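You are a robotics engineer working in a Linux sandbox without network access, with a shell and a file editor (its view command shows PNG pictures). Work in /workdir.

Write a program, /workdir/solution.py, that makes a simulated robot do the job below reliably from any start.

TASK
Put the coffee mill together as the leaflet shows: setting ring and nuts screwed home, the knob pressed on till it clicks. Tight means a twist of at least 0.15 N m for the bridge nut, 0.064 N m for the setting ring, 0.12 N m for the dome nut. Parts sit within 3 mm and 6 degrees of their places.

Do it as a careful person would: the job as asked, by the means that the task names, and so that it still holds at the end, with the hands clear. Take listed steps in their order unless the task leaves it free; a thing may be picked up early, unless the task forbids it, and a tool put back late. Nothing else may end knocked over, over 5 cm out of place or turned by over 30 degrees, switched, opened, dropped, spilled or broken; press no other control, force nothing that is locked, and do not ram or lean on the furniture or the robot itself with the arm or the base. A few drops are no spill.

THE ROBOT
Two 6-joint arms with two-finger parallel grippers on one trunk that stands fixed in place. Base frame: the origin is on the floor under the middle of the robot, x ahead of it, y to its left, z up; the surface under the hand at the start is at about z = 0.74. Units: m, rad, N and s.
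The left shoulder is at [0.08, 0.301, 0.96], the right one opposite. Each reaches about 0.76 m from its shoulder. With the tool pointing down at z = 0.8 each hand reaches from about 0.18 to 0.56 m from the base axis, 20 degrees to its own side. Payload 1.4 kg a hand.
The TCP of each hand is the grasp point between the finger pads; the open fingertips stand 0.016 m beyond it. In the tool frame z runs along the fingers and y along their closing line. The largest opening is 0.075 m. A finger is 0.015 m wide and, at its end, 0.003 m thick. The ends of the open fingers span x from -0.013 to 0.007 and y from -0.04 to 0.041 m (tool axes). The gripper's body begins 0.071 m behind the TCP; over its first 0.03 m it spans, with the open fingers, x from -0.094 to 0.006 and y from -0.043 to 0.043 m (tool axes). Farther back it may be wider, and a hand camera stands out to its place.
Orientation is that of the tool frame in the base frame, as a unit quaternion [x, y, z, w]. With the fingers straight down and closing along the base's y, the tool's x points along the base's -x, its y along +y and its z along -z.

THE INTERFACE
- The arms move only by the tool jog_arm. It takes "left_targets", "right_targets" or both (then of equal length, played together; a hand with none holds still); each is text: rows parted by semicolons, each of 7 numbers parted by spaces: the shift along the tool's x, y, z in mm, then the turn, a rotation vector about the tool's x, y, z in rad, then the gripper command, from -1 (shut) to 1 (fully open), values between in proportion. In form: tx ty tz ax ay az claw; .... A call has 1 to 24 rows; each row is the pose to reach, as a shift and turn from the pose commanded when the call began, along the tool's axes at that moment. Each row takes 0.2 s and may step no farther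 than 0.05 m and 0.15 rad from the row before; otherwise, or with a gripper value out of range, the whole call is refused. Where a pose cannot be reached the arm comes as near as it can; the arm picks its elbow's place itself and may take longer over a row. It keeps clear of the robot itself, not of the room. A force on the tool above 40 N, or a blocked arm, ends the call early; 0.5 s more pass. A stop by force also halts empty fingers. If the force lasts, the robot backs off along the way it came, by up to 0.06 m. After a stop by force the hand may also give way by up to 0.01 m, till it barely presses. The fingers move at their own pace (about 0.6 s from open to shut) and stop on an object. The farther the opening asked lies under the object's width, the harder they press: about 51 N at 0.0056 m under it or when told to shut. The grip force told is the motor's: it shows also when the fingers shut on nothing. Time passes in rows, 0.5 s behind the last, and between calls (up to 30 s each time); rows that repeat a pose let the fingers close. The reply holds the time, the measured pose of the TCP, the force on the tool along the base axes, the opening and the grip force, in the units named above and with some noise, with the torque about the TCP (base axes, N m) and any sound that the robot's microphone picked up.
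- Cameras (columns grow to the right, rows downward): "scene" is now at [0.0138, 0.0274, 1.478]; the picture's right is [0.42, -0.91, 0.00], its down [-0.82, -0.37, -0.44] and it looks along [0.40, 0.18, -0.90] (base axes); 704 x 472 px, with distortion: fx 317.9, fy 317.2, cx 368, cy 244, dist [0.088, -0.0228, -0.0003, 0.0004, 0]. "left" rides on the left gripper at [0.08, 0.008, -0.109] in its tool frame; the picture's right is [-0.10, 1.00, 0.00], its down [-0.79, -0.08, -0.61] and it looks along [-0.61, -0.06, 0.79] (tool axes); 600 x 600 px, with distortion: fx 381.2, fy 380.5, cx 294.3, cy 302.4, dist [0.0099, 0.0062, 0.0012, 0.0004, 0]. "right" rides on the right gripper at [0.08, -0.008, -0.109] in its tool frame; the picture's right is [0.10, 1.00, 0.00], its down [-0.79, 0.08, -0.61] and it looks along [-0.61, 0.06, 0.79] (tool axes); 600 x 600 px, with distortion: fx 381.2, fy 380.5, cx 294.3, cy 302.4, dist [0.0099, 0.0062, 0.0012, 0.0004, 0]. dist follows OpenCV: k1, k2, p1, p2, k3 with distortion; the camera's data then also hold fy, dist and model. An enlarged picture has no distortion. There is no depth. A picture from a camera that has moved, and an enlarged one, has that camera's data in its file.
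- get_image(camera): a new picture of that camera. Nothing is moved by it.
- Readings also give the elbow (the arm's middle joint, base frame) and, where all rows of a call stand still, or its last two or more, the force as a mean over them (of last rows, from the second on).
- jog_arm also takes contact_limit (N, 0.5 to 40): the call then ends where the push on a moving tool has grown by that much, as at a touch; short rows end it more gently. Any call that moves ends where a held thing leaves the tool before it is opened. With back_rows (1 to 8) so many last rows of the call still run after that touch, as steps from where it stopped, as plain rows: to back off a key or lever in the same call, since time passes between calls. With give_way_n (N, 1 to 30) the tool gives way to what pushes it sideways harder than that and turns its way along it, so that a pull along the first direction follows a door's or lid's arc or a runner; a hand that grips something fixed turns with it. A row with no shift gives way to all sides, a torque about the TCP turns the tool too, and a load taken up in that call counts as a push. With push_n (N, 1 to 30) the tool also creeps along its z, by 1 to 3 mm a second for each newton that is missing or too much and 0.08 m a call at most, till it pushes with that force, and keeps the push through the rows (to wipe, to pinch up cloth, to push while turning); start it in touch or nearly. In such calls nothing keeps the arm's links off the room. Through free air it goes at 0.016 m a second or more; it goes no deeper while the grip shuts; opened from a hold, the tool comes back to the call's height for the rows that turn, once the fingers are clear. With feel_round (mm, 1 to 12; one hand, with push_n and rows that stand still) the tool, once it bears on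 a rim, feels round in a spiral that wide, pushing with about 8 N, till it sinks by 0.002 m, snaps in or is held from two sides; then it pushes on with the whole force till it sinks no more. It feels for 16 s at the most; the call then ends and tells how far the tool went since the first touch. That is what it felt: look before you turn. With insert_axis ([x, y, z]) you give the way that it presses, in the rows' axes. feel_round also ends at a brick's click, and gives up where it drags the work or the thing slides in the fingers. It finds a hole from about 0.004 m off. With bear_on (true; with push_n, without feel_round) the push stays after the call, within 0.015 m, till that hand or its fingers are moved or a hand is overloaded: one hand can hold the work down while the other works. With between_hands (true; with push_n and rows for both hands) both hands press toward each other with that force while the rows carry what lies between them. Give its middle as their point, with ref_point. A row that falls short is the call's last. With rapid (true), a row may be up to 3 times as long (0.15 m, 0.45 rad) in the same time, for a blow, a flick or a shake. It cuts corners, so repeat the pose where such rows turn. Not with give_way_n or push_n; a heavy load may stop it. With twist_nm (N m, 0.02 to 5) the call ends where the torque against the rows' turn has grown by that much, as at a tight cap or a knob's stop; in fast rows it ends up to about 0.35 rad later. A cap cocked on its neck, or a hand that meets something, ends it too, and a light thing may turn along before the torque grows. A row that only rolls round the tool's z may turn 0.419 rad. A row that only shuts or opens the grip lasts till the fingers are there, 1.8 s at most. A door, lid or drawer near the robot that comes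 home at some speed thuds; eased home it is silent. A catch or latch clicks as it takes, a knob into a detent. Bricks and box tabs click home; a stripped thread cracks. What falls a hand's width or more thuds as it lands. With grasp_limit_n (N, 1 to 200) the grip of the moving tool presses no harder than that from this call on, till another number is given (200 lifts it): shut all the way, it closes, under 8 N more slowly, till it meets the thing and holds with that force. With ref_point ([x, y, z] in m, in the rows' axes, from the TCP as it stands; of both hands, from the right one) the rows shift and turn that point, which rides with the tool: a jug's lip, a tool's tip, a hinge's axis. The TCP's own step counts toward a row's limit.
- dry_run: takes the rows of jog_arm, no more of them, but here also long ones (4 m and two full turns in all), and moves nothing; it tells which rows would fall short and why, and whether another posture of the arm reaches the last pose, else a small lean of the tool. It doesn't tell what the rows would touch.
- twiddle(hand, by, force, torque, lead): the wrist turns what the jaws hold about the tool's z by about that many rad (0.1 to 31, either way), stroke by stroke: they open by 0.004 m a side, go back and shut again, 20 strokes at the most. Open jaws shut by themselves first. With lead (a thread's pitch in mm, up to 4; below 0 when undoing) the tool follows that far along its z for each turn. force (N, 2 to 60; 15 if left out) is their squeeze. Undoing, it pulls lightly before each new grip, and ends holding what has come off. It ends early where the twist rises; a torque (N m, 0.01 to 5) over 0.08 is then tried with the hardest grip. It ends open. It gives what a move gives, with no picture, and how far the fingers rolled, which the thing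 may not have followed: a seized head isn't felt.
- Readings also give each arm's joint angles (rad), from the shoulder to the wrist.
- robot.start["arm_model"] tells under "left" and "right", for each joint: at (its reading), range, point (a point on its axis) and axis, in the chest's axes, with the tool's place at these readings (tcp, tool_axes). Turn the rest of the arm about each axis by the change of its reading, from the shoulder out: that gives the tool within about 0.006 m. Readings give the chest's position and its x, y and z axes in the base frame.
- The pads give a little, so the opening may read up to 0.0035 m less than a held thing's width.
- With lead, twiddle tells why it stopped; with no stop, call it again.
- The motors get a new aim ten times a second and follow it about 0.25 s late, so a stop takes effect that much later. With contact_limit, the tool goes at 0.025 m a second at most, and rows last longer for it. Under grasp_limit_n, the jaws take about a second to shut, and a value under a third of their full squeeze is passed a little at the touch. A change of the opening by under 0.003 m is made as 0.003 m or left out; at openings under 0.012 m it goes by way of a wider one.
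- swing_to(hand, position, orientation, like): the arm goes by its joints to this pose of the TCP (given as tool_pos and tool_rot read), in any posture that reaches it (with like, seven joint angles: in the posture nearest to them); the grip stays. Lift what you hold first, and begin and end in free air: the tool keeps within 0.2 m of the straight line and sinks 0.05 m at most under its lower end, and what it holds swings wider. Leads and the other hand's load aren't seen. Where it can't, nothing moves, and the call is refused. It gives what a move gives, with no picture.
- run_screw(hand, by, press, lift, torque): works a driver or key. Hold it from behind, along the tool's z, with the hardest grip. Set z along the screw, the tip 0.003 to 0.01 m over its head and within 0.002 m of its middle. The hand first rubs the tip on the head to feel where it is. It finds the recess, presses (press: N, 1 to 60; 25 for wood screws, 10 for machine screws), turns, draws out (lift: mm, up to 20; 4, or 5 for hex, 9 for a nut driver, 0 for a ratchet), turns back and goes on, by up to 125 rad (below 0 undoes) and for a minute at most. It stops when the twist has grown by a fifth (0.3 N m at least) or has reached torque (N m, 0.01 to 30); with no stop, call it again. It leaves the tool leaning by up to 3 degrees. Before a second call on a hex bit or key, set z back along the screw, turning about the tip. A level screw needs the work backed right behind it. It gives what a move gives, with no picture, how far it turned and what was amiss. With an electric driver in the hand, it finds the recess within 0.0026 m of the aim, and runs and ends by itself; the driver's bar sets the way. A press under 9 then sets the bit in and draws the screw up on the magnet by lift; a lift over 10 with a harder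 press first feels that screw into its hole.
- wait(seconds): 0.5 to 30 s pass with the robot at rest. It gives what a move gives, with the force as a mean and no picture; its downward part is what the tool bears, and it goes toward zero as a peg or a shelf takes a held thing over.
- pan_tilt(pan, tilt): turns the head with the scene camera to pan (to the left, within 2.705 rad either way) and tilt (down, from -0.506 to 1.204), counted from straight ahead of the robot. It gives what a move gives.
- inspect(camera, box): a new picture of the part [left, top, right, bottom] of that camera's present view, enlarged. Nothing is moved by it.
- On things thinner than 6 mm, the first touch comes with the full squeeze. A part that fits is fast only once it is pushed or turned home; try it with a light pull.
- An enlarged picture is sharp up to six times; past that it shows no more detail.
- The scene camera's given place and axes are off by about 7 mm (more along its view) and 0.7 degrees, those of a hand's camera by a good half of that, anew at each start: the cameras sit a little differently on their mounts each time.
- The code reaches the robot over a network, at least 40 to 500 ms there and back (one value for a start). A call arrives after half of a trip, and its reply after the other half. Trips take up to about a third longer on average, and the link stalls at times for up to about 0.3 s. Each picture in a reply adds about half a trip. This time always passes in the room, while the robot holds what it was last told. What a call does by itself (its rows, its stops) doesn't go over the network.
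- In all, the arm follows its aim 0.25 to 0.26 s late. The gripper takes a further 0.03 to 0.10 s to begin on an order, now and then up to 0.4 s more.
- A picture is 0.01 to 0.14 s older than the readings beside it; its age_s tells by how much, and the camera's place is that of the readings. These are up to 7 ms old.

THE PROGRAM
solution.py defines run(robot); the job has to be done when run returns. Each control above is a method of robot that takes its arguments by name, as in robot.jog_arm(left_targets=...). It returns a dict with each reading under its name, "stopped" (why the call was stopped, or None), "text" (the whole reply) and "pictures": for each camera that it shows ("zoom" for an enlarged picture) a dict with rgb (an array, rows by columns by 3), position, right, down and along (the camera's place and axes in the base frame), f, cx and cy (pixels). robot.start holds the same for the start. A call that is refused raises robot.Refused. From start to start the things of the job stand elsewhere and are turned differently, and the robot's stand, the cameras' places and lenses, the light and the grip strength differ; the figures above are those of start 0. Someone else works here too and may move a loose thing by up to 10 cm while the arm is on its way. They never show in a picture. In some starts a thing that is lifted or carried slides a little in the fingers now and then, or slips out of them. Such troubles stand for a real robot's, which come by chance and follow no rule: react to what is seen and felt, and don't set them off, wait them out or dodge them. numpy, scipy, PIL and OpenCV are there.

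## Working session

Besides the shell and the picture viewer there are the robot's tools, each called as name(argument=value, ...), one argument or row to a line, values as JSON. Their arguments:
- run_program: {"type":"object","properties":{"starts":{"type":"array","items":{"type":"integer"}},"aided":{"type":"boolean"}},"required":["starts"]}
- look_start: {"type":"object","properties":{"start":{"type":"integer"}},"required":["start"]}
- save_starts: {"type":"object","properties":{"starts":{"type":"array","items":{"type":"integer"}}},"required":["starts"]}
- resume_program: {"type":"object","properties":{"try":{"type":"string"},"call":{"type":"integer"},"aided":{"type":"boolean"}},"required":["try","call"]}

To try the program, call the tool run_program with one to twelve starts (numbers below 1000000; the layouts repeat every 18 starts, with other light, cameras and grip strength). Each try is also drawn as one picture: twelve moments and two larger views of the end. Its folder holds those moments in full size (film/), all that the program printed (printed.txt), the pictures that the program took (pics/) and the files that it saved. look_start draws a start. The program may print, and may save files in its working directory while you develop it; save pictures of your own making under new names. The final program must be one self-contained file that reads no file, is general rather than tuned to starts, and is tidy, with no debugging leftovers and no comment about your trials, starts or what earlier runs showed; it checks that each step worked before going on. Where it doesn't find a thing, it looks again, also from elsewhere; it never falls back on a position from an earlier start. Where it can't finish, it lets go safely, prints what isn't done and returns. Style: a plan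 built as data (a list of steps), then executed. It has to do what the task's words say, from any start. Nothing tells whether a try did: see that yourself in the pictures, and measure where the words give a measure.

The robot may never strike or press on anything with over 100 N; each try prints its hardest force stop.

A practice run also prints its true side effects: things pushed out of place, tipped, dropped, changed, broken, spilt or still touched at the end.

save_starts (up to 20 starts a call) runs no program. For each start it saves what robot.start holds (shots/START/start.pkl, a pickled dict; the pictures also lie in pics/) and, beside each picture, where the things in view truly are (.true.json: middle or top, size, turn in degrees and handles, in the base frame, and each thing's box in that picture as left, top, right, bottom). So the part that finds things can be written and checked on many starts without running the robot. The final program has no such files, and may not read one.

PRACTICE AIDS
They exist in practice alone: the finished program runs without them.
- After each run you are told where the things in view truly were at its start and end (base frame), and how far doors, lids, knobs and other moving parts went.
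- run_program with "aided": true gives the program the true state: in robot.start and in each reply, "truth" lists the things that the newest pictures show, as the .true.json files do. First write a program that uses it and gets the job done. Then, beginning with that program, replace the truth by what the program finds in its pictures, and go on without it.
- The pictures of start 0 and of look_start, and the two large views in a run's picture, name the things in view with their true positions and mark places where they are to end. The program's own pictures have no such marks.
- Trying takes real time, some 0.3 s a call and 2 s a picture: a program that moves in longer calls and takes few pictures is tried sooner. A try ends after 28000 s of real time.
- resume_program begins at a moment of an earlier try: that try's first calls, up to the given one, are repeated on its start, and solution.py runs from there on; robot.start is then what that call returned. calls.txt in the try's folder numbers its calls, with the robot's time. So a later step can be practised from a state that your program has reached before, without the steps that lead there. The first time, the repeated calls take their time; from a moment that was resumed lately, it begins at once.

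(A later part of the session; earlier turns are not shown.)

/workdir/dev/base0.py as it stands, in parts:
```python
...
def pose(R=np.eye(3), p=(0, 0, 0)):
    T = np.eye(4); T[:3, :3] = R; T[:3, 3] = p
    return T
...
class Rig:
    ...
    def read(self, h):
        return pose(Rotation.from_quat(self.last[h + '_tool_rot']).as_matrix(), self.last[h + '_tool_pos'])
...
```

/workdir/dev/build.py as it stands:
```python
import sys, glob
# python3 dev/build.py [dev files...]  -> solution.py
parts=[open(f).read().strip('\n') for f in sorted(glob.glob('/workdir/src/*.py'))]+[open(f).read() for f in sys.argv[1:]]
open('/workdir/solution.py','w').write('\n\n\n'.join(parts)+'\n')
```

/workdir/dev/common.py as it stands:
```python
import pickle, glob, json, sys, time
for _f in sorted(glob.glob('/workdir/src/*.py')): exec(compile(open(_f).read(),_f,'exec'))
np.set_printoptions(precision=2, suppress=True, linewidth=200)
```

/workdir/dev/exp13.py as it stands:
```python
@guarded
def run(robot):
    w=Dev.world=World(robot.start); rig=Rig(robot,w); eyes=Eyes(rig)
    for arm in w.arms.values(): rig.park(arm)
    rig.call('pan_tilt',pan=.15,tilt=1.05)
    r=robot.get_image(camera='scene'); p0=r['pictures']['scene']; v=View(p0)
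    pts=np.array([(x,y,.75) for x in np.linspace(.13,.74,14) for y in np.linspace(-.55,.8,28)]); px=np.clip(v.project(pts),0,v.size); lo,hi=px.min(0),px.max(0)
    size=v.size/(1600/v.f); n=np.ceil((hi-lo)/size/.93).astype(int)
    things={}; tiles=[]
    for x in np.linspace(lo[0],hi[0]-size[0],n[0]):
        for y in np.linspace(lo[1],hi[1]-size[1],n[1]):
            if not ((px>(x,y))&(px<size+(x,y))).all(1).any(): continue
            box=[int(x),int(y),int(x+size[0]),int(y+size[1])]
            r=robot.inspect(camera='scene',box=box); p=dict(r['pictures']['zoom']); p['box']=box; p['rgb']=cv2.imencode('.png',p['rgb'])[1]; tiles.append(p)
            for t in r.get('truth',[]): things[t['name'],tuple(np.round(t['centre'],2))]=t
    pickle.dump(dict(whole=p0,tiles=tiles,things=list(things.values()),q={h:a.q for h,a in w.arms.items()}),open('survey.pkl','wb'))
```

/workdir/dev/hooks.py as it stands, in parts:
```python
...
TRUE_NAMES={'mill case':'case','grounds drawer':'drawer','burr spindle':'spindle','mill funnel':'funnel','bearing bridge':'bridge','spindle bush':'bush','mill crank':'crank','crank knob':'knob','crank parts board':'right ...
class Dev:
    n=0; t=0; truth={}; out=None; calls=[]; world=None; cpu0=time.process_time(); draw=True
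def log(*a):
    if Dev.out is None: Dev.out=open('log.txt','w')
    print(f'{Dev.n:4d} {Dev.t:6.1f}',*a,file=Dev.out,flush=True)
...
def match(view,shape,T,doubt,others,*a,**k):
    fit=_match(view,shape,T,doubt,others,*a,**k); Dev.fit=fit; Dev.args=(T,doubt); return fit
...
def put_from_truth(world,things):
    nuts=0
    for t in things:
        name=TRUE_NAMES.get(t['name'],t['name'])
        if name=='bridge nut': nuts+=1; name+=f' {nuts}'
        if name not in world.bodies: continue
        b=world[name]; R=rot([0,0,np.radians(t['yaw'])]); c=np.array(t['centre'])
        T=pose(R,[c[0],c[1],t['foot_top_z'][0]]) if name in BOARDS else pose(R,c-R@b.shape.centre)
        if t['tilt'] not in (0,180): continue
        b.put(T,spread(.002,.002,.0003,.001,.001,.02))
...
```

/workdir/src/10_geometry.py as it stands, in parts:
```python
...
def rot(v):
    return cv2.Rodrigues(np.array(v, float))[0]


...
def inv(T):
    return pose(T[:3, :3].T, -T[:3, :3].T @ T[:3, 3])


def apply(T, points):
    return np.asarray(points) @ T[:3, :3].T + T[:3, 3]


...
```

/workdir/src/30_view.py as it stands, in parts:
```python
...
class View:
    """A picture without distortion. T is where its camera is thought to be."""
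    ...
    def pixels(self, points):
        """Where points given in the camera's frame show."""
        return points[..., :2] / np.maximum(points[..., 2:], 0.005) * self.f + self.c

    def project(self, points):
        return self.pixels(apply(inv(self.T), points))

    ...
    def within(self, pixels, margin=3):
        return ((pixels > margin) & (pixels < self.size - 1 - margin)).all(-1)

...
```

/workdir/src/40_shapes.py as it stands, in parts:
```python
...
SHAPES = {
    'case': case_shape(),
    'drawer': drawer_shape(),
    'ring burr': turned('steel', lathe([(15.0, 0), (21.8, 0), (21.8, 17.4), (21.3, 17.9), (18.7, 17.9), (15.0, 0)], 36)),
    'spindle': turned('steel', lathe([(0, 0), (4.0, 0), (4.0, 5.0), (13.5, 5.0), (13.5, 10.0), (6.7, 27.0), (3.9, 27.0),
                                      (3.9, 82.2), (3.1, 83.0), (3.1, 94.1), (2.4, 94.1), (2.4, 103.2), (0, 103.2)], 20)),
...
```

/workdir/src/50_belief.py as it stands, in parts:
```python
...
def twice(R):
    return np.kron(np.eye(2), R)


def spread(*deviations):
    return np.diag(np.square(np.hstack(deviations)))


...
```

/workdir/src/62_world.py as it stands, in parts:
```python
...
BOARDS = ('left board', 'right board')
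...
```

run_program(
  starts=[108,109,110,111,112,113],
  aided=true,
)

```text
start 108: the program ran to its end; ended at 18 s after 26 calls; force stops 0; side effects: none; picture: runs/027_start108/film.png
truly, at the start (base frame, m): mill case middle [0.363, 0.273, 0.804], turned 85.0 degrees; grounds drawer middle [0.424, 0.607, 0.772], turned 177.0 degrees; ring burr middle [0.523, 0.431, 0.756], turned 78.0 degrees; burr spindle middle [0.409, 0.471, 0.802], turned 88.0 degrees; mill funnel middle [0.291, 0.626, 0.768], turned -31.0 degrees; bearing bridge middle [0.3, 0.466, 0.763], turned -96.0 degrees; spindle bush middle [0.545, 0.053, 0.748], turned 114.0 degrees; thrust washer middle [0.444, -0.07, 0.76], turned -95.0 degrees; lock washer middle [0.363, 0.015, 0.76], turned -95.0 degrees; mill crank middle [0.354, -0.103, 0.772], turned -95.0 degrees; bridge nut middle [0.231, 0.529, 0.755], turned 63.0 degrees; bridge nut middle [0.237, 0.395, 0.755], turned 159.0 degrees; setting ring middle [0.499, -0.041, 0.754], turned -84.0 degrees; dome nut middle [0.192, -0.048, 0.748], turned -31.0 degrees; crank knob middle [0.311, -0.018, 0.762], turned 139.0 degrees; burr parts board middle [0.372, 0.521, 0.749], turned -96.0 degrees
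truly, at the end (base frame, m): mill case middle [0.363, 0.273, 0.804], turned 85.0 degrees; grounds drawer middle [0.424, 0.607, 0.772], turned 177.0 degrees; ring burr middle [0.523, 0.431, 0.756], turned 78.0 degrees; burr spindle middle [0.409, 0.471, 0.802], turned 88.0 degrees; mill funnel middle [0.291, 0.626, 0.768], turned -31.0 degrees; bearing bridge middle [0.3, 0.466, 0.763], turned -96.0 degrees; spindle bush middle [0.545, 0.053, 0.748], turned 114.0 degrees; thrust washer middle [0.444, -0.07, 0.76], turned -95.0 degrees; lock washer middle [0.363, 0.015, 0.76], turned -95.0 degrees; mill crank middle [0.354, -0.103, 0.772], turned -95.0 degrees; bridge nut middle [0.231, 0.529, 0.755], turned 63.0 degrees; bridge nut middle [0.237, 0.395, 0.755], turned 159.0 degrees; setting ring middle [0.499, -0.041, 0.754], turned -84.0 degrees; dome nut middle [0.192, -0.048, 0.748], turned -31.0 degrees; crank knob middle [0.311, -0.018, 0.762], turned 139.0 degrees; burr parts board middle [0.372, 0.521, 0.749], turned -96.0 degrees
26 cpu 1 t 11.2

start 109: the program ran to its end; ended at 20 s after 26 calls; force stops 0; side effects: none; picture: runs/027_start109/film.png
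truly, at the start (base frame, m): mill case middle [0.369, 0.24, 0.804], turned -130.0 degrees; grounds drawer middle [0.409, 0.624, 0.772], turned -45.0 degrees; ring burr middle [0.526, 0.393, 0.755], turned 30.0 degrees; burr spindle middle [0.39, 0.445, 0.802], turned -79.0 degrees; bearing bridge middle [0.293, 0.436, 0.763], turned -89.0 degrees; spindle bush middle [0.532, 0.053, 0.748], turned 38.0 degrees; thrust washer middle [0.44, -0.021, 0.76], turned -89.0 degrees; lock washer middle [0.351, 0.056, 0.76], turned -89.0 degrees; mill crank middle [0.352, -0.062, 0.772], turned -89.0 degrees; bridge nut middle [0.441, 0.377, 0.755], turned 120.0 degrees; bridge nut middle [0.188, 0.456, 0.745], turned -69.0 degrees; setting ring middle [0.538, -0.095, 0.744], turned 95.0 degrees; dome nut middle [0.385, 0.067, 0.758], turned -173.0 degrees; crank knob middle [0.281, -0.069, 0.763], turned -107.0 degrees; burr parts board middle [0.358, 0.5, 0.749], turned -89.0 degrees; crank parts board middle [0.348, -0.036, 0.752], turned -89.0 degrees
truly, at the end (base frame, m): mill case middle [0.369, 0.24, 0.804], turned -130.0 degrees; grounds drawer middle [0.409, 0.624, 0.772], turned -45.0 degrees; ring burr middle [0.526, 0.393, 0.755], turned 30.0 degrees; burr spindle middle [0.39, 0.445, 0.802], turned -79.0 degrees; mill funnel middle [0.219, 0.617, 0.768], turned -80.0 degrees; bearing bridge middle [0.293, 0.436, 0.763], turned -89.0 degrees; spindle bush middle [0.532, 0.053, 0.748], turned 38.0 degrees; thrust washer middle [0.44, -0.021, 0.76], turned -89.0 degrees; lock washer middle [0.351, 0.056, 0.76], turned -89.0 degrees; mill crank middle [0.352, -0.062, 0.772], turned -89.0 degrees; bridge nut middle [0.441, 0.377, 0.755], turned 120.0 degrees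; bridge nut middle [0.188, 0.456, 0.745], turned -69.0 degrees; setting ring middle [0.538, -0.095, 0.744], turned 95.0 degrees; dome nut middle [0.385, 0.067, 0.758], turned -173.0 degrees; crank knob middle [0.281, -0.069, 0.763], turned -107.0 degrees; burr parts board middle [0.358, 0.5, 0.749], turned -89.0 degrees
26 cpu 1 t 12.3

start 110: the program ran to its end; ended at 13 s after 26 calls; force stops 0; side effects: none; picture: runs/027_start110/film.png
truly, at the start (base frame, m): mill case middle [0.319, 0.157, 0.804], turned 70.0 degrees; grounds drawer middle [0.496, 0.599, 0.771], turned 2.0 degrees; burr spindle middle [0.482, 0.501, 0.802], turned -20.0 degrees; mill funnel middle [0.523, 0.291, 0.763], turned 126.0 degrees; bearing bridge middle [0.349, 0.381, 0.763], turned -86.0 degrees; spindle bush middle [0.525, -0.003, 0.757], turned -163.0 degrees; thrust washer middle [0.505, -0.086, 0.76], turned -89.0 degrees; lock washer middle [0.416, -0.01, 0.76], turned -89.0 degrees; mill crank middle [0.418, -0.127, 0.772], turned -89.0 degrees; bridge nut middle [0.284, 0.29, 0.75], turned 114.0 degrees; bridge nut middle [0.257, 0.375, 0.75], turned -173.0 degrees; setting ring middle [0.467, -0.144, 0.754], turned 96.0 degrees; dome nut middle [0.422, 0.047, 0.748], turned -130.0 degrees; crank knob middle [0.344, -0.167, 0.763], turned 32.0 degrees; burr parts board middle [0.411, 0.448, 0.749], turned -86.0 degrees; crank parts board middle [0.414, -0.102, 0.752], turned -89.0 degrees
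truly, at the end (base frame, m): mill case middle [0.319, 0.157, 0.804], turned 70.0 degrees; grounds drawer middle [0.496, 0.599, 0.771], turned 2.0 degrees; ring burr middle [0.577, 0.438, 0.755], turned 179.0 degrees; burr spindle middle [0.482, 0.501, 0.802], turned -20.0 degrees; mill funnel middle [0.523, 0.291, 0.763], turned 126.0 degrees; bearing bridge middle [0.349, 0.381, 0.763], turned -86.0 degrees; spindle bush middle [0.525, -0.003, 0.757], turned -163.0 degrees; thrust washer middle [0.505, -0.086, 0.76], turned -89.0 degrees; lock washer middle [0.416, -0.01, 0.76], turned -89.0 degrees; mill crank middle [0.418, -0.127, 0.772], turned -89.0 degrees; bridge nut middle [0.284, 0.29, 0.75], turned 114.0 degrees; bridge nut middle [0.257, 0.375, 0.75], turned -173.0 degrees; setting ring middle [0.467, -0.144, 0.754], turned 96.0 degrees; dome nut middle [0.422, 0.047, 0.748], turned -130.0 degrees; crank knob middle [0.344, -0.167, 0.763], turned 32.0 degrees; burr parts board middle [0.411, 0.448, 0.749], turned -86.0 degrees
26 cpu 1 t 11.1

start 111: the program ran to its end; ended at 18 s after 26 calls; force stops 0; side effects: none; picture: runs/027_start111/film.png
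truly, at the start (base frame, m): mill case middle [0.362, 0.096, 0.804], turned -84.0 degrees; grounds drawer middle [0.429, 0.395, 0.772], turned -94.0 degrees; ring burr middle [0.446, 0.298, 0.759], turned -78.0 degrees; burr spindle middle [0.377, 0.269, 0.802], turned -108.0 degrees; mill funnel middle [0.278, 0.413, 0.768], turned -94.0 degrees; bearing bridge middle [0.286, 0.274, 0.763], turned -94.0 degrees; spindle bush middle [0.494, -0.133, 0.757], turned 25.0 degrees; thrust washer middle [0.447, -0.186, 0.76], turned -90.0 degrees; lock washer middle [0.359, -0.108, 0.76], turned -90.0 degrees; mill crank middle [0.359, -0.225, 0.772], turned -90.0 degrees; bridge nut middle [0.207, 0.473, 0.749], turned 85.0 degrees; bridge nut middle [0.212, 0.175, 0.745], turned -21.0 degrees; dome nut middle [0.222, -0.197, 0.758], turned 149.0 degrees; crank knob middle [0.267, -0.24, 0.767], turned -90.0 degrees; crank parts board middle [0.355, -0.2, 0.752], turned -90.0 degrees; burr parts board middle [0.356, 0.332, 0.749], turned -94.0 degrees
truly, at the end (base frame, m): mill case middle [0.362, 0.096, 0.804], turned -84.0 degrees; grounds drawer middle [0.429, 0.395, 0.772], turned -94.0 degrees; ring burr middle [0.446, 0.298, 0.759], turned -78.0 degrees; burr spindle middle [0.377, 0.269, 0.802], turned -108.0 degrees; mill funnel middle [0.278, 0.413, 0.768], turned -94.0 degrees; bearing bridge middle [0.286, 0.274, 0.763], turned -94.0 degrees; spindle bush middle [0.494, -0.133, 0.757], turned 25.0 degrees; thrust washer middle [0.447, -0.186, 0.76], turned -90.0 degrees; lock washer middle [0.359, -0.108, 0.76], turned -90.0 degrees; mill crank middle [0.359, -0.225, 0.772], turned -90.0 degrees; bridge nut middle [0.207, 0.473, 0.749], turned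 85.0 degrees; bridge nut middle [0.212, 0.175, 0.745], turned -21.0 degrees; setting ring middle [0.553, -0.252, 0.744], turned 69.0 degrees; dome nut middle [0.222, -0.197, 0.758], turned 149.0 degrees; crank knob middle [0.267, -0.24, 0.767], turned -90.0 degrees; burr parts board middle [0.356, 0.332, 0.749], turned -94.0 degrees
26 cpu 1 t 12.1

start 112: the program ran to its end; ended at 20 s after 26 calls; force stops 0; side effects: none; picture: runs/027_start112/film.png
truly, at the start (base frame, m): mill case middle [0.274, 0.141, 0.804], turned -73.0 degrees; grounds drawer middle [0.47, 0.542, 0.77], turned 107.0 degrees; ring burr middle [0.485, 0.324, 0.759], turned -121.0 degrees; burr spindle middle [0.447, 0.261, 0.802], turned 154.0 degrees; mill funnel middle [0.241, 0.499, 0.768], turned -35.0 degrees; bearing bridge middle [0.297, 0.33, 0.763], turned -93.0 degrees; spindle bush middle [0.526, -0.059, 0.75], turned 88.0 degrees; thrust washer middle [0.447, -0.136, 0.76], turned -90.0 degrees; lock washer middle [0.359, -0.058, 0.76], turned -90.0 degrees; mill crank middle [0.359, -0.175, 0.772], turned -90.0 degrees; bridge nut middle [0.376, 0.366, 0.755], turned -48.0 degrees; bridge nut middle [0.197, 0.289, 0.745], turned 82.0 degrees; setting ring middle [0.308, -0.193, 0.754], turned -119.0 degrees; dome nut middle [0.241, -0.217, 0.758], turned 26.0 degrees; crank knob middle [0.574, -0.139, 0.752], turned 167.0 degrees; crank parts board middle [0.355, -0.15, 0.752], turned -90.0 degrees
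truly, at the end (base frame, m): mill case middle [0.274, 0.141, 0.804], turned -73.0 degrees; grounds drawer middle [0.47, 0.542, 0.77], turned 107.0 degrees; ring burr middle [0.485, 0.324, 0.759], turned -121.0 degrees; burr spindle middle [0.447, 0.261, 0.802], turned 154.0 degrees; mill funnel middle [0.241, 0.499, 0.768], turned -35.0 degrees; bearing bridge middle [0.297, 0.33, 0.763], turned -93.0 degrees; spindle bush middle [0.526, -0.059, 0.75], turned 88.0 degrees; thrust washer middle [0.447, -0.136, 0.76], turned -90.0 degrees; lock washer middle [0.359, -0.058, 0.76], turned -90.0 degrees; mill crank middle [0.359, -0.175, 0.772], turned -90.0 degrees; bridge nut middle [0.376, 0.366, 0.755], turned -48.0 degrees; bridge nut middle [0.197, 0.289, 0.745], turned 82.0 degrees; setting ring middle [0.308, -0.193, 0.754], turned -119.0 degrees; dome nut middle [0.241, -0.217, 0.758], turned 26.0 degrees; crank knob middle [0.574, -0.139, 0.752], turned 167.0 degrees; burr parts board middle [0.367, 0.388, 0.749], turned -93.0 degrees
26 cpu 1 t 14.0

start 113: the program ran to its end; ended at 16 s after 26 calls; force stops 0; side effects: none; picture: runs/027_start113/film.png
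truly, at the start (base frame, m): mill case middle [0.411, 0.076, 0.804], turned 166.0 degrees; grounds drawer middle [0.498, 0.481, 0.772], turned 1.0 degrees; ring burr middle [0.54, 0.295, 0.759], turned 37.0 degrees; burr spindle middle [0.483, 0.193, 0.792], turned 44.0 degrees; mill funnel middle [0.347, 0.512, 0.763], turned -173.0 degrees; bearing bridge middle [0.339, 0.288, 0.763], turned -90.0 degrees; spindle bush middle [0.586, -0.121, 0.748], turned 103.0 degrees; thrust washer middle [0.497, -0.186, 0.76], turned -90.0 degrees; lock washer middle [0.409, -0.108, 0.76], turned -90.0 degrees; mill crank middle [0.409, -0.225, 0.772], turned -90.0 degrees; bridge nut middle [0.24, 0.326, 0.745], turned 169.0 degrees; bridge nut middle [0.279, 0.34, 0.755], turned 88.0 degrees; setting ring middle [0.497, -0.27, 0.754], turned -90.0 degrees; dome nut middle [0.243, -0.276, 0.748], turned -119.0 degrees; crank knob middle [0.603, -0.19, 0.753], turned -45.0 degrees; crank parts board middle [0.405, -0.2, 0.752], turned -90.0 degrees
truly, at the end (base frame, m): mill case middle [0.411, 0.076, 0.804], turned 166.0 degrees; grounds drawer middle [0.498, 0.481, 0.772], turned 1.0 degrees; ring burr middle [0.54, 0.295, 0.759], turned 37.0 degrees; burr spindle middle [0.483, 0.193, 0.792], turned 44.0 degrees; mill funnel middle [0.347, 0.512, 0.763], turned -173.0 degrees; bearing bridge middle [0.339, 0.288, 0.763], turned -90.0 degrees; spindle bush middle [0.586, -0.121, 0.748], turned 103.0 degrees; thrust washer middle [0.497, -0.186, 0.76], turned -90.0 degrees; lock washer middle [0.409, -0.108, 0.76], turned -90.0 degrees; mill crank middle [0.409, -0.225, 0.772], turned -90.0 degrees; bridge nut middle [0.24, 0.326, 0.745], turned 169.0 degrees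; bridge nut middle [0.279, 0.34, 0.755], turned 88.0 degrees; setting ring middle [0.497, -0.27, 0.754], turned -90.0 degrees; dome nut middle [0.243, -0.276, 0.748], turned -119.0 degrees; crank knob middle [0.603, -0.19, 0.753], turned -45.0 degrees; burr parts board middle [0.405, 0.35, 0.749], turned -90.0 degrees
26 cpu 1 t 11.7
```

```bash
cd /workdir && echo "    rig.call('pan_tilt',pan=2.6,tilt=-0.4)" >> dev/exp13.py && python3 dev/build.py dev/hooks.py dev/exp13.py
```

```text
(no output)
```

run_program(
  starts=[114,115],
  aided=true,
)

```text
start 114: the program ran to its end; ended at 21 s after 27 calls; force stops 0; side effects: none; picture: runs/028_start114/film.png
truly, at the start (base frame, m): mill case middle [0.435, 0.115, 0.804], turned -113.0 degrees; grounds drawer middle [0.483, 0.479, 0.772], turned -77.0 degrees; ring burr middle [0.551, 0.309, 0.759], turned 17.0 degrees; burr spindle middle [0.35, 0.611, 0.748], turned 4.0 degrees; mill funnel middle [0.262, 0.538, 0.764], turned -168.0 degrees; bearing bridge middle [0.339, 0.338, 0.763], turned -90.0 degrees; spindle bush middle [0.491, -0.073, 0.757], turned -24.0 degrees; thrust washer middle [0.497, -0.136, 0.76], turned -90.0 degrees; lock washer middle [0.409, -0.058, 0.76], turned -90.0 degrees; mill crank middle [0.409, -0.176, 0.772], turned -90.0 degrees; bridge nut middle [0.233, 0.307, 0.745], turned -103.0 degrees; bridge nut middle [0.369, 0.448, 0.755], turned -69.0 degrees; setting ring middle [0.464, -0.205, 0.754], turned -170.0 degrees; dome nut middle [0.278, -0.248, 0.758], turned -156.0 degrees; crank knob middle [0.597, -0.157, 0.752], turned -61.0 degrees; burr parts board middle [0.405, 0.4, 0.749], turned -90.0 degrees
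truly, at the end (base frame, m): mill case middle [0.435, 0.115, 0.804], turned -113.0 degrees; grounds drawer middle [0.483, 0.479, 0.772], turned -77.0 degrees; ring burr middle [0.551, 0.309, 0.759], turned 17.0 degrees; bearing bridge middle [0.339, 0.338, 0.763], turned -90.0 degrees; spindle bush middle [0.491, -0.073, 0.757], turned -24.0 degrees; lock washer middle [0.409, -0.058, 0.76], turned -90.0 degrees; bridge nut middle [0.233, 0.307, 0.745], turned -103.0 degrees; bridge nut middle [0.369, 0.448, 0.755], turned -69.0 degrees; crank knob middle [0.597, -0.157, 0.752], turned -61.0 degrees; burr parts board middle [0.405, 0.4, 0.749], turned -90.0 degrees
27 cpu 1 t 21.0

start 115: the program ran to its end; ended at 27 s after 27 calls; force stops 0; side effects: none; picture: runs/028_start115/film.png
truly, at the start (base frame, m): mill case middle [0.39, 0.01, 0.804], turned -103.0 degrees; grounds drawer middle [0.443, 0.42, 0.772], turned 54.0 degrees; ring burr middle [0.536, 0.238, 0.759], turned 145.0 degrees; burr spindle middle [0.396, 0.241, 0.802], turned -97.0 degrees; mill funnel middle [0.27, 0.39, 0.768], turned -22.0 degrees; bearing bridge middle [0.348, 0.202, 0.763], turned -79.0 degrees; spindle bush middle [0.553, -0.333, 0.757], turned 122.0 degrees; thrust washer middle [0.497, -0.236, 0.76], turned -90.0 degrees; lock washer middle [0.409, -0.158, 0.76], turned -90.0 degrees; mill crank middle [0.409, -0.275, 0.772], turned -90.0 degrees; bridge nut middle [0.279, 0.147, 0.755], turned 92.0 degrees; bridge nut middle [0.536, 0.151, 0.75], turned -85.0 degrees; setting ring middle [0.461, -0.317, 0.754], turned -117.0 degrees; dome nut middle [0.265, -0.2, 0.758], turned -76.0 degrees; crank knob middle [0.318, -0.202,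 0.762], turned 47.0 degrees; crank parts board middle [0.405, -0.25, 0.752], turned -90.0 degrees
truly, at the end (base frame, m): mill case middle [0.39, 0.01, 0.804], turned -103.0 degrees; grounds drawer middle [0.443, 0.42, 0.772], turned 54.0 degrees; burr spindle middle [0.396, 0.241, 0.802], turned -97.0 degrees; mill funnel middle [0.27, 0.39, 0.768], turned -22.0 degrees; bearing bridge middle [0.348, 0.202, 0.763], turned -79.0 degrees; bridge nut middle [0.279, 0.147, 0.755], turned 92.0 degrees; bridge nut middle [0.536, 0.151, 0.75], turned -85.0 degrees
27 cpu 1 t 27.3
```

```bash
cd /workdir && mkdir -p data && for d in runs/02[78]_start*; do cp $d/survey.pkl data/${d##*start}.pkl; done; cat > dev/mos.py <<'E'
exec(open('/workdir/dev/common.py').read())
def load(s):
    d=pickle.load(open(f'/workdir/data/{s}.pkl','rb'))
    for t in d['tiles']: t['rgb']=cv2.imdecode(t['rgb'],1)
    return d
if __name__=='__main__':
    d=load(sys.argv[1])
    for t in d['tiles'][:6]: print(t['box'],t['rgb'].shape,t['f'],t['cx'],t['cy'],t['along'],t['position'])
    vs=[View(t) for t in d['tiles']]
    xs,ys=np.arange(.78,.1,-.001/1.2),np.arange(.82,-.58,-.001/1.2)
    P=np.stack(np.broadcast_arrays(xs[:,None],ys[None],.75),-1)
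    out=np.zeros(P.shape,np.uint8)
    for v in vs:
        px=v.project(P).astype(np.float32); m=v.within(px,1)
        out[m]=cv2.remap(v.rgb,px,None,cv2.INTER_LINEAR)[m]
    cv2.imwrite('/tmp/m.png',out[...,::-1])
E
python3 dev/mos.py 110
```

```text
[40, 135, 181, 229] (474, 704, 3) 1648.9 1618.1 546.1 [ 0.49  0.07 -0.87] [0.02 0.01 1.48]
[40, 197, 181, 291] (474, 704, 3) 1647.4 1619.9 236.7 [ 0.49  0.07 -0.87] [0.02 0.01 1.48]
[40, 258, 181, 352] (474, 704, 3) 1651.8 1620.7 -69.1 [ 0.49  0.07 -0.87] [0.02 0.01 1.48]
[40, 319, 181, 413] (474, 704, 3) 1646.1 1610.8 -365.2 [ 0.49  0.07 -0.87] [0.02 0.01 1.48]
[157, 135, 298, 229] (474, 704, 3) 1620.8 1047.0 547.3 [ 0.49  0.07 -0.87] [0.02 0.01 1.48]
[157, 197, 298, 291] (474, 704, 3) 1613.9 1045.3 236.7 [ 0.49  0.07 -0.87] [0.02 0.01 1.48]
```

View /tmp/m.png

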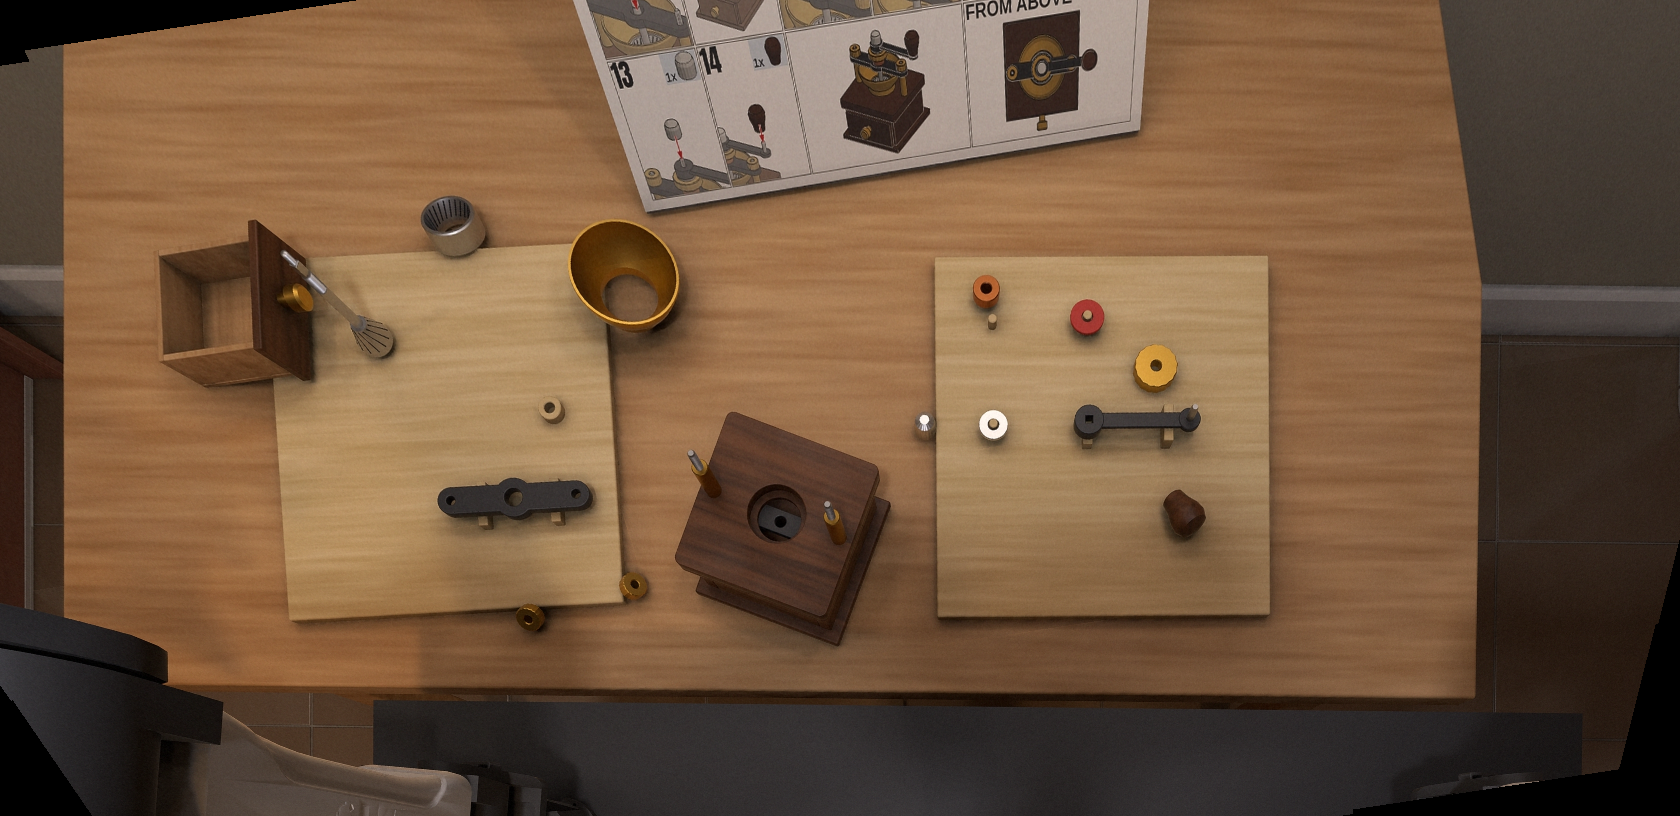

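```bash
cd /workdir && cat > dev/col.py <<'E'
exec(open('/workdir/dev/mos.py').read().split("if __name__")[0])
exec(open('/workdir/dev/hooks.py').read().split('class Dev')[0])
def mosaic(d):
    vs=[View(t) for t in d['tiles']]; f=1600.
    lo=np.min([-v.c/v.f for v in vs],0)*f; hi=np.max([(v.size-v.c)/v.f for v in vs],0)*f
    out=np.zeros((int(hi[1]-lo[1]),int(hi[0]-lo[0]),3),np.uint8)
    for v in vs:
        k=f/v.f; cv2.warpAffine(v.rgb,np.c_[np.eye(2)*k,-v.c*k-lo],out.shape[1::-1],out,cv2.INTER_CUBIC,cv2.BORDER_TRANSPARENT)
    return View(dict(d['tiles'][0],rgb=out,f=f,cx=.5-lo[0],cy=.5-lo[1]))
def feat(rgb):
    l=np.log(rgb.astype(np.float32)+6); return np.stack([l[...,0]-l[...,1],l[...,1]-l[...,2],l[...,1]],-1)
if __name__=='__main__':
  acc={}
  for s in range(108,116):
    d=load(s); v=mosaic(d); F=feat(cv2.GaussianBlur(v.rgb,(0,0),1)); res={}
    mask=np.zeros(v.rgb.shape[:2],np.uint8); bm=mask.copy()
    for t in d['things']:
        k=TRUE_NAMES.get(t['name'],t['name'])
        if k not in SHAPES: print(k); continue
        sh=SHAPES[k]; R=rot([0,0,np.radians(t['yaw'])]); c=np.array(t['centre'])
        T=pose(R,[c[0],c[1],t['foot_top_z'][0]]) if k in BOARDS else pose(R,c-R@sh.centre)
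        fit=match(v,sh,inv(v.T)@T,twice(v.T[:3,:3].T)@spread(.012,.012,.005,.01,.01,.02)@twice(v.T[:3,:3]),[])
        if fit is None: continue
        tr=v.pixels(apply(fit.T,sh.tris)); order=np.argsort(-apply(fit.T,sh.tris.mean(1))[:,2])
        names=sorted(set(sh.paint)); im=np.zeros_like(mask)
        for i in order: cv2.fillConvexPoly(im,np.rint(tr[i]).astype(int),names.index(sh.paint[i])+1)
        if k in BOARDS: bm|=im
        else: mask|=cv2.dilate(im,np.ones((15,15)))
        if t['tilt']>10 and k!='knob': continue
        for j,n in enumerate(names):
            m=cv2.erode((im==j+1).astype(np.uint8),np.ones((21,21) if k=='knob' else (5,5)))>0
            if m.sum()>30: res[k,n]=F[m]
    g=np.array([(x,y,.74) for x in np.arange(.3,.6,.004) for y in np.arange(-.35,.5,.004)]); p=v.project(g).astype(int); p=p[(mask|bm)[p[:,1],p[:,0]]==0]
    res['table','table']=F[p[:,1],p[:,0]]; ref=np.median(res['table','table'],0); print(s,v.size,ref)
    for k,x in res.items(): acc.setdefault(k,[]).append(np.percentile(x-ref,[16,50,84],axis=0))
  for k,a in sorted(acc.items(),key=lambda i:i[0][::-1]):
    a=np.array(a); print(f'{k[1]:7s}{k[0]:14s}',len(a),'med',a[:,1].mean(0),'between',a[:,1].std(0),'within',(a[:,2]-a[:,0]).mean(0)/2)
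E
time python3 dev/col.py
```

```text
108 [2917 1382] [0.29 0.36 4.78]
109 [2929 1382] [0.26 0.35 4.91]
110 [2933 1382] [0.3  0.36 4.79]
111 [2937 1382] [0.26 0.37 5.07]
112 [2935 1384] [0.24 0.31 5.18]
113 [2933 1379] [0.22 0.32 5.09]
114 [2929 1380] [0.29 0.39 4.84]
115 [2935 1383] [0.2  0.35 5.12]
black  bridge         8 med [-0.19 -0.33 -0.85] between [0.03 0.01 0.08] within [0.04 0.05 0.12]
black  case           8 med [-0.2  -0.34 -0.71] between [0.03 0.01 0.06] within [0.03 0.02 0.42]
black  crank          8 med [-0.2  -0.34 -0.68] between [0.03 0.01 0.07] within [0.02 0.02 0.18]
brass  bridge nut     6 med [ 0.06  0.53 -0.39] between [0.03 0.05 0.33] within [0.1  0.19 0.34]
brass  case           8 med [ 0.35  0.83 -1.29] between [0.03 0.06 0.07] within [0.11 0.19 0.37]
brass  drawer         8 med [ 0.13  0.64 -0.52] between [0.04 0.09 0.09] within [0.07 0.2  0.37]
brass  funnel         5 med [ 0.24  1.02 -0.91] between [0.04 0.07 0.06] within [0.07 0.27 0.24]
brass  setting ring   8 med [0.01 0.49 0.09] between [0.05 0.05 0.18] within [0.05 0.07 0.27]
copper bush           6 med [ 0.3   0.27 -0.26] between [0.05 0.02 0.2 ] within [0.1  0.13 0.38]
oak    drawer         8 med [ 0.08  0.08 -0.59] between [0.03 0.02 0.06] within [0.04 0.06 0.32]
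pine   left board     7 med [-0.08 -0.01  0.04] between [0.   0.01 0.09] within [0.04 0.05 0.32]
red    thrust washer  8 med [ 0.67 -0.26 -0.64] between [0.06 0.02 0.08] within [0.02 0.02 0.02]
steel  case           8 med [-0.19 -0.33 -0.34] between [0.03 0.02 0.1 ] within [0.03 0.04 0.28]
steel  crank          8 med [-0.08 -0.12 -0.49] between [0.03 0.01 0.04] within [0.06 0.11 0.53]
steel  dome nut       8 med [-0.15 -0.25 -0.21] between [0.03 0.03 0.15] within [0.1  0.15 0.44]
steel  lock washer    8 med [-0.24 -0.34  0.55] between [0.02 0.02 0.12] within [0.   0.   0.01]
steel  ring burr      5 med [-0.08 -0.12 -0.36] between [0.03 0.02 0.04] within [0.06 0.12 0.34]
steel  spindle        7 med [-0.06 -0.06 -0.33] between [0.03 0.01 0.08] within [0.07 0.13 0.16]
table  table          8 med [0. 0. 0.] between [0. 0. 0.] within [0.06 0.04 0.16]
walnut case           8 med [ 0.08 -0.13 -0.7 ] between [0.03 0.02 0.05] within [0.07 0.09 0.44]
walnut drawer         8 med [ 0.19  0.14 -1.27] between [0.04 0.06 0.16] within [0.05 0.1  0.24]
walnut knob           8 med [ 0.12 -0.05 -0.81] between [0.14 0.12 0.49] within [0.08 0.14 0.3 ]
real	0m10.565s
user	0m11.243s
sys	0m1.049s
```

```bash
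cd /workdir && cat > /tmp/v.py <<'E'
exec(open('/workdir/dev/col.py').read().split("if __name__=='__main__':\n  acc")[0])
rows=[]
for s in (108,112,115):
    d=load(s); v=mosaic(d); sm=cv2.resize(v.rgb,None,fx=.25,fy=.25,interpolation=cv2.INTER_AREA); F=feat(sm)
    bg=feat(cv2.medianBlur(sm,31)); D=np.sqrt((((F-bg)/(.05,.07,.3))**2).sum(-1))
    hue=np.clip((F[...,0]-0.0)/.5,0,1)
    rows.append(np.hstack([np.repeat((hue*255).astype(np.uint8)[...,None],3,2),np.repeat(np.clip(D*50,0,255).astype(np.uint8)[...,None],3,2)]))
cv2.imwrite('/tmp/m.png',np.vstack(rows))
E
python3 /tmp/v.py
```

```text
Traceback (most recent call last):
  File "/tmp/v.py", line 8, in <module>
    cv2.imwrite('/tmp/m.png',np.vstack(rows))
                             ~~~~~~~~~^^^^^^
ValueError: all the input array dimensions except for the concatenation axis must match exactly, but along dimension 1, the array at index 0 has size 1458 and the array at index 1 has size 1468
```

View /tmp/m.png

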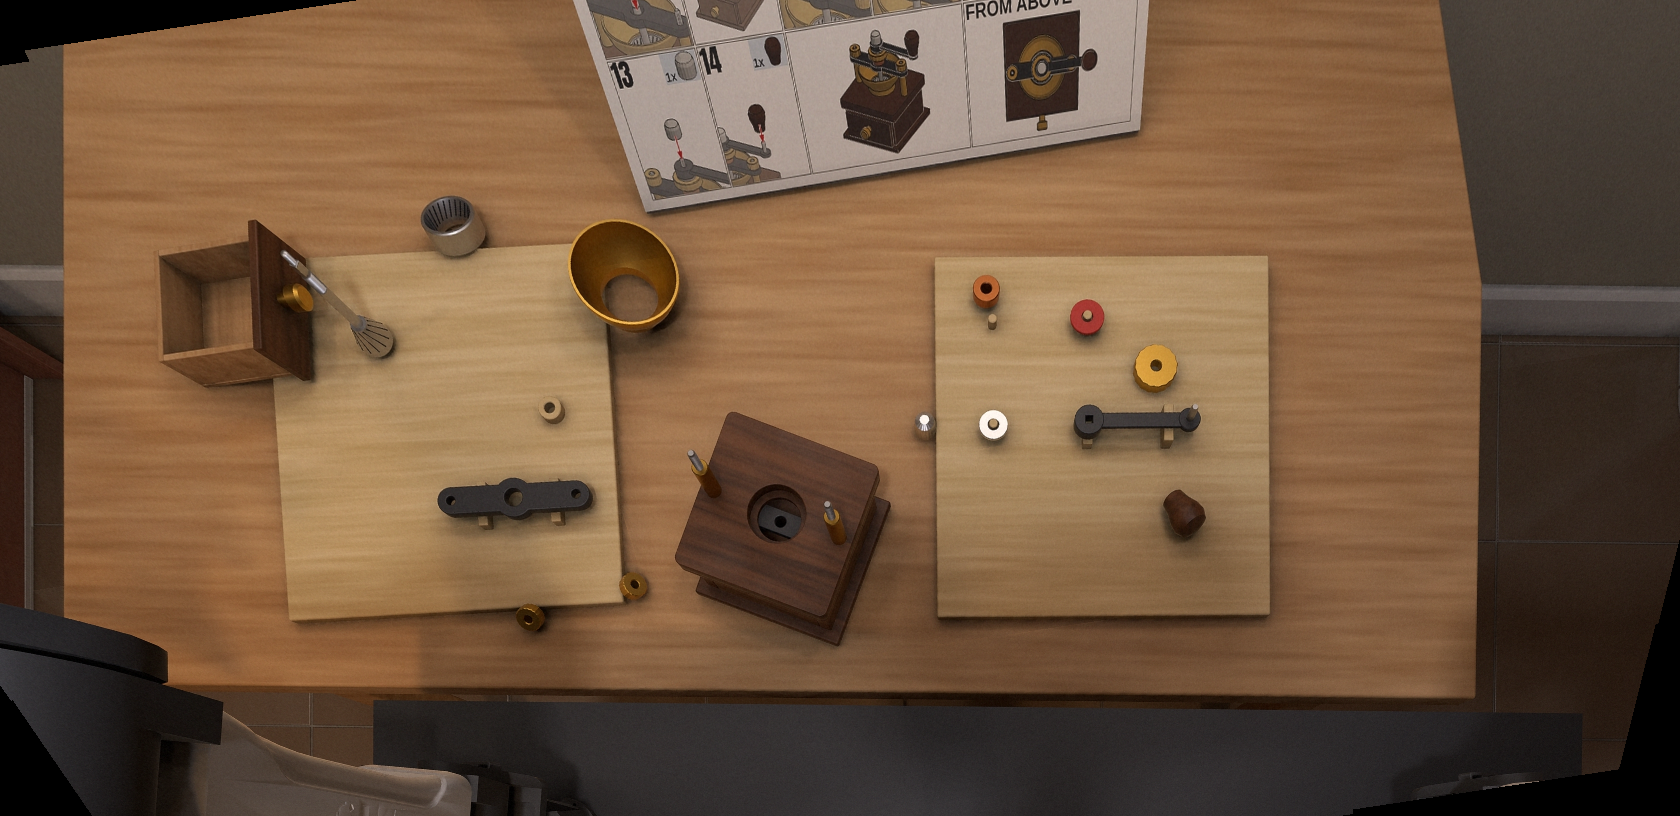

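```bash
cd /workdir && sed -i 's/cv2.resize(v.rgb,None,fx=.25,fy=.25,/cv2.resize(v.rgb,(732,345),/' /tmp/v.py && python3 /tmp/v.py
```

```text
(no output)
```

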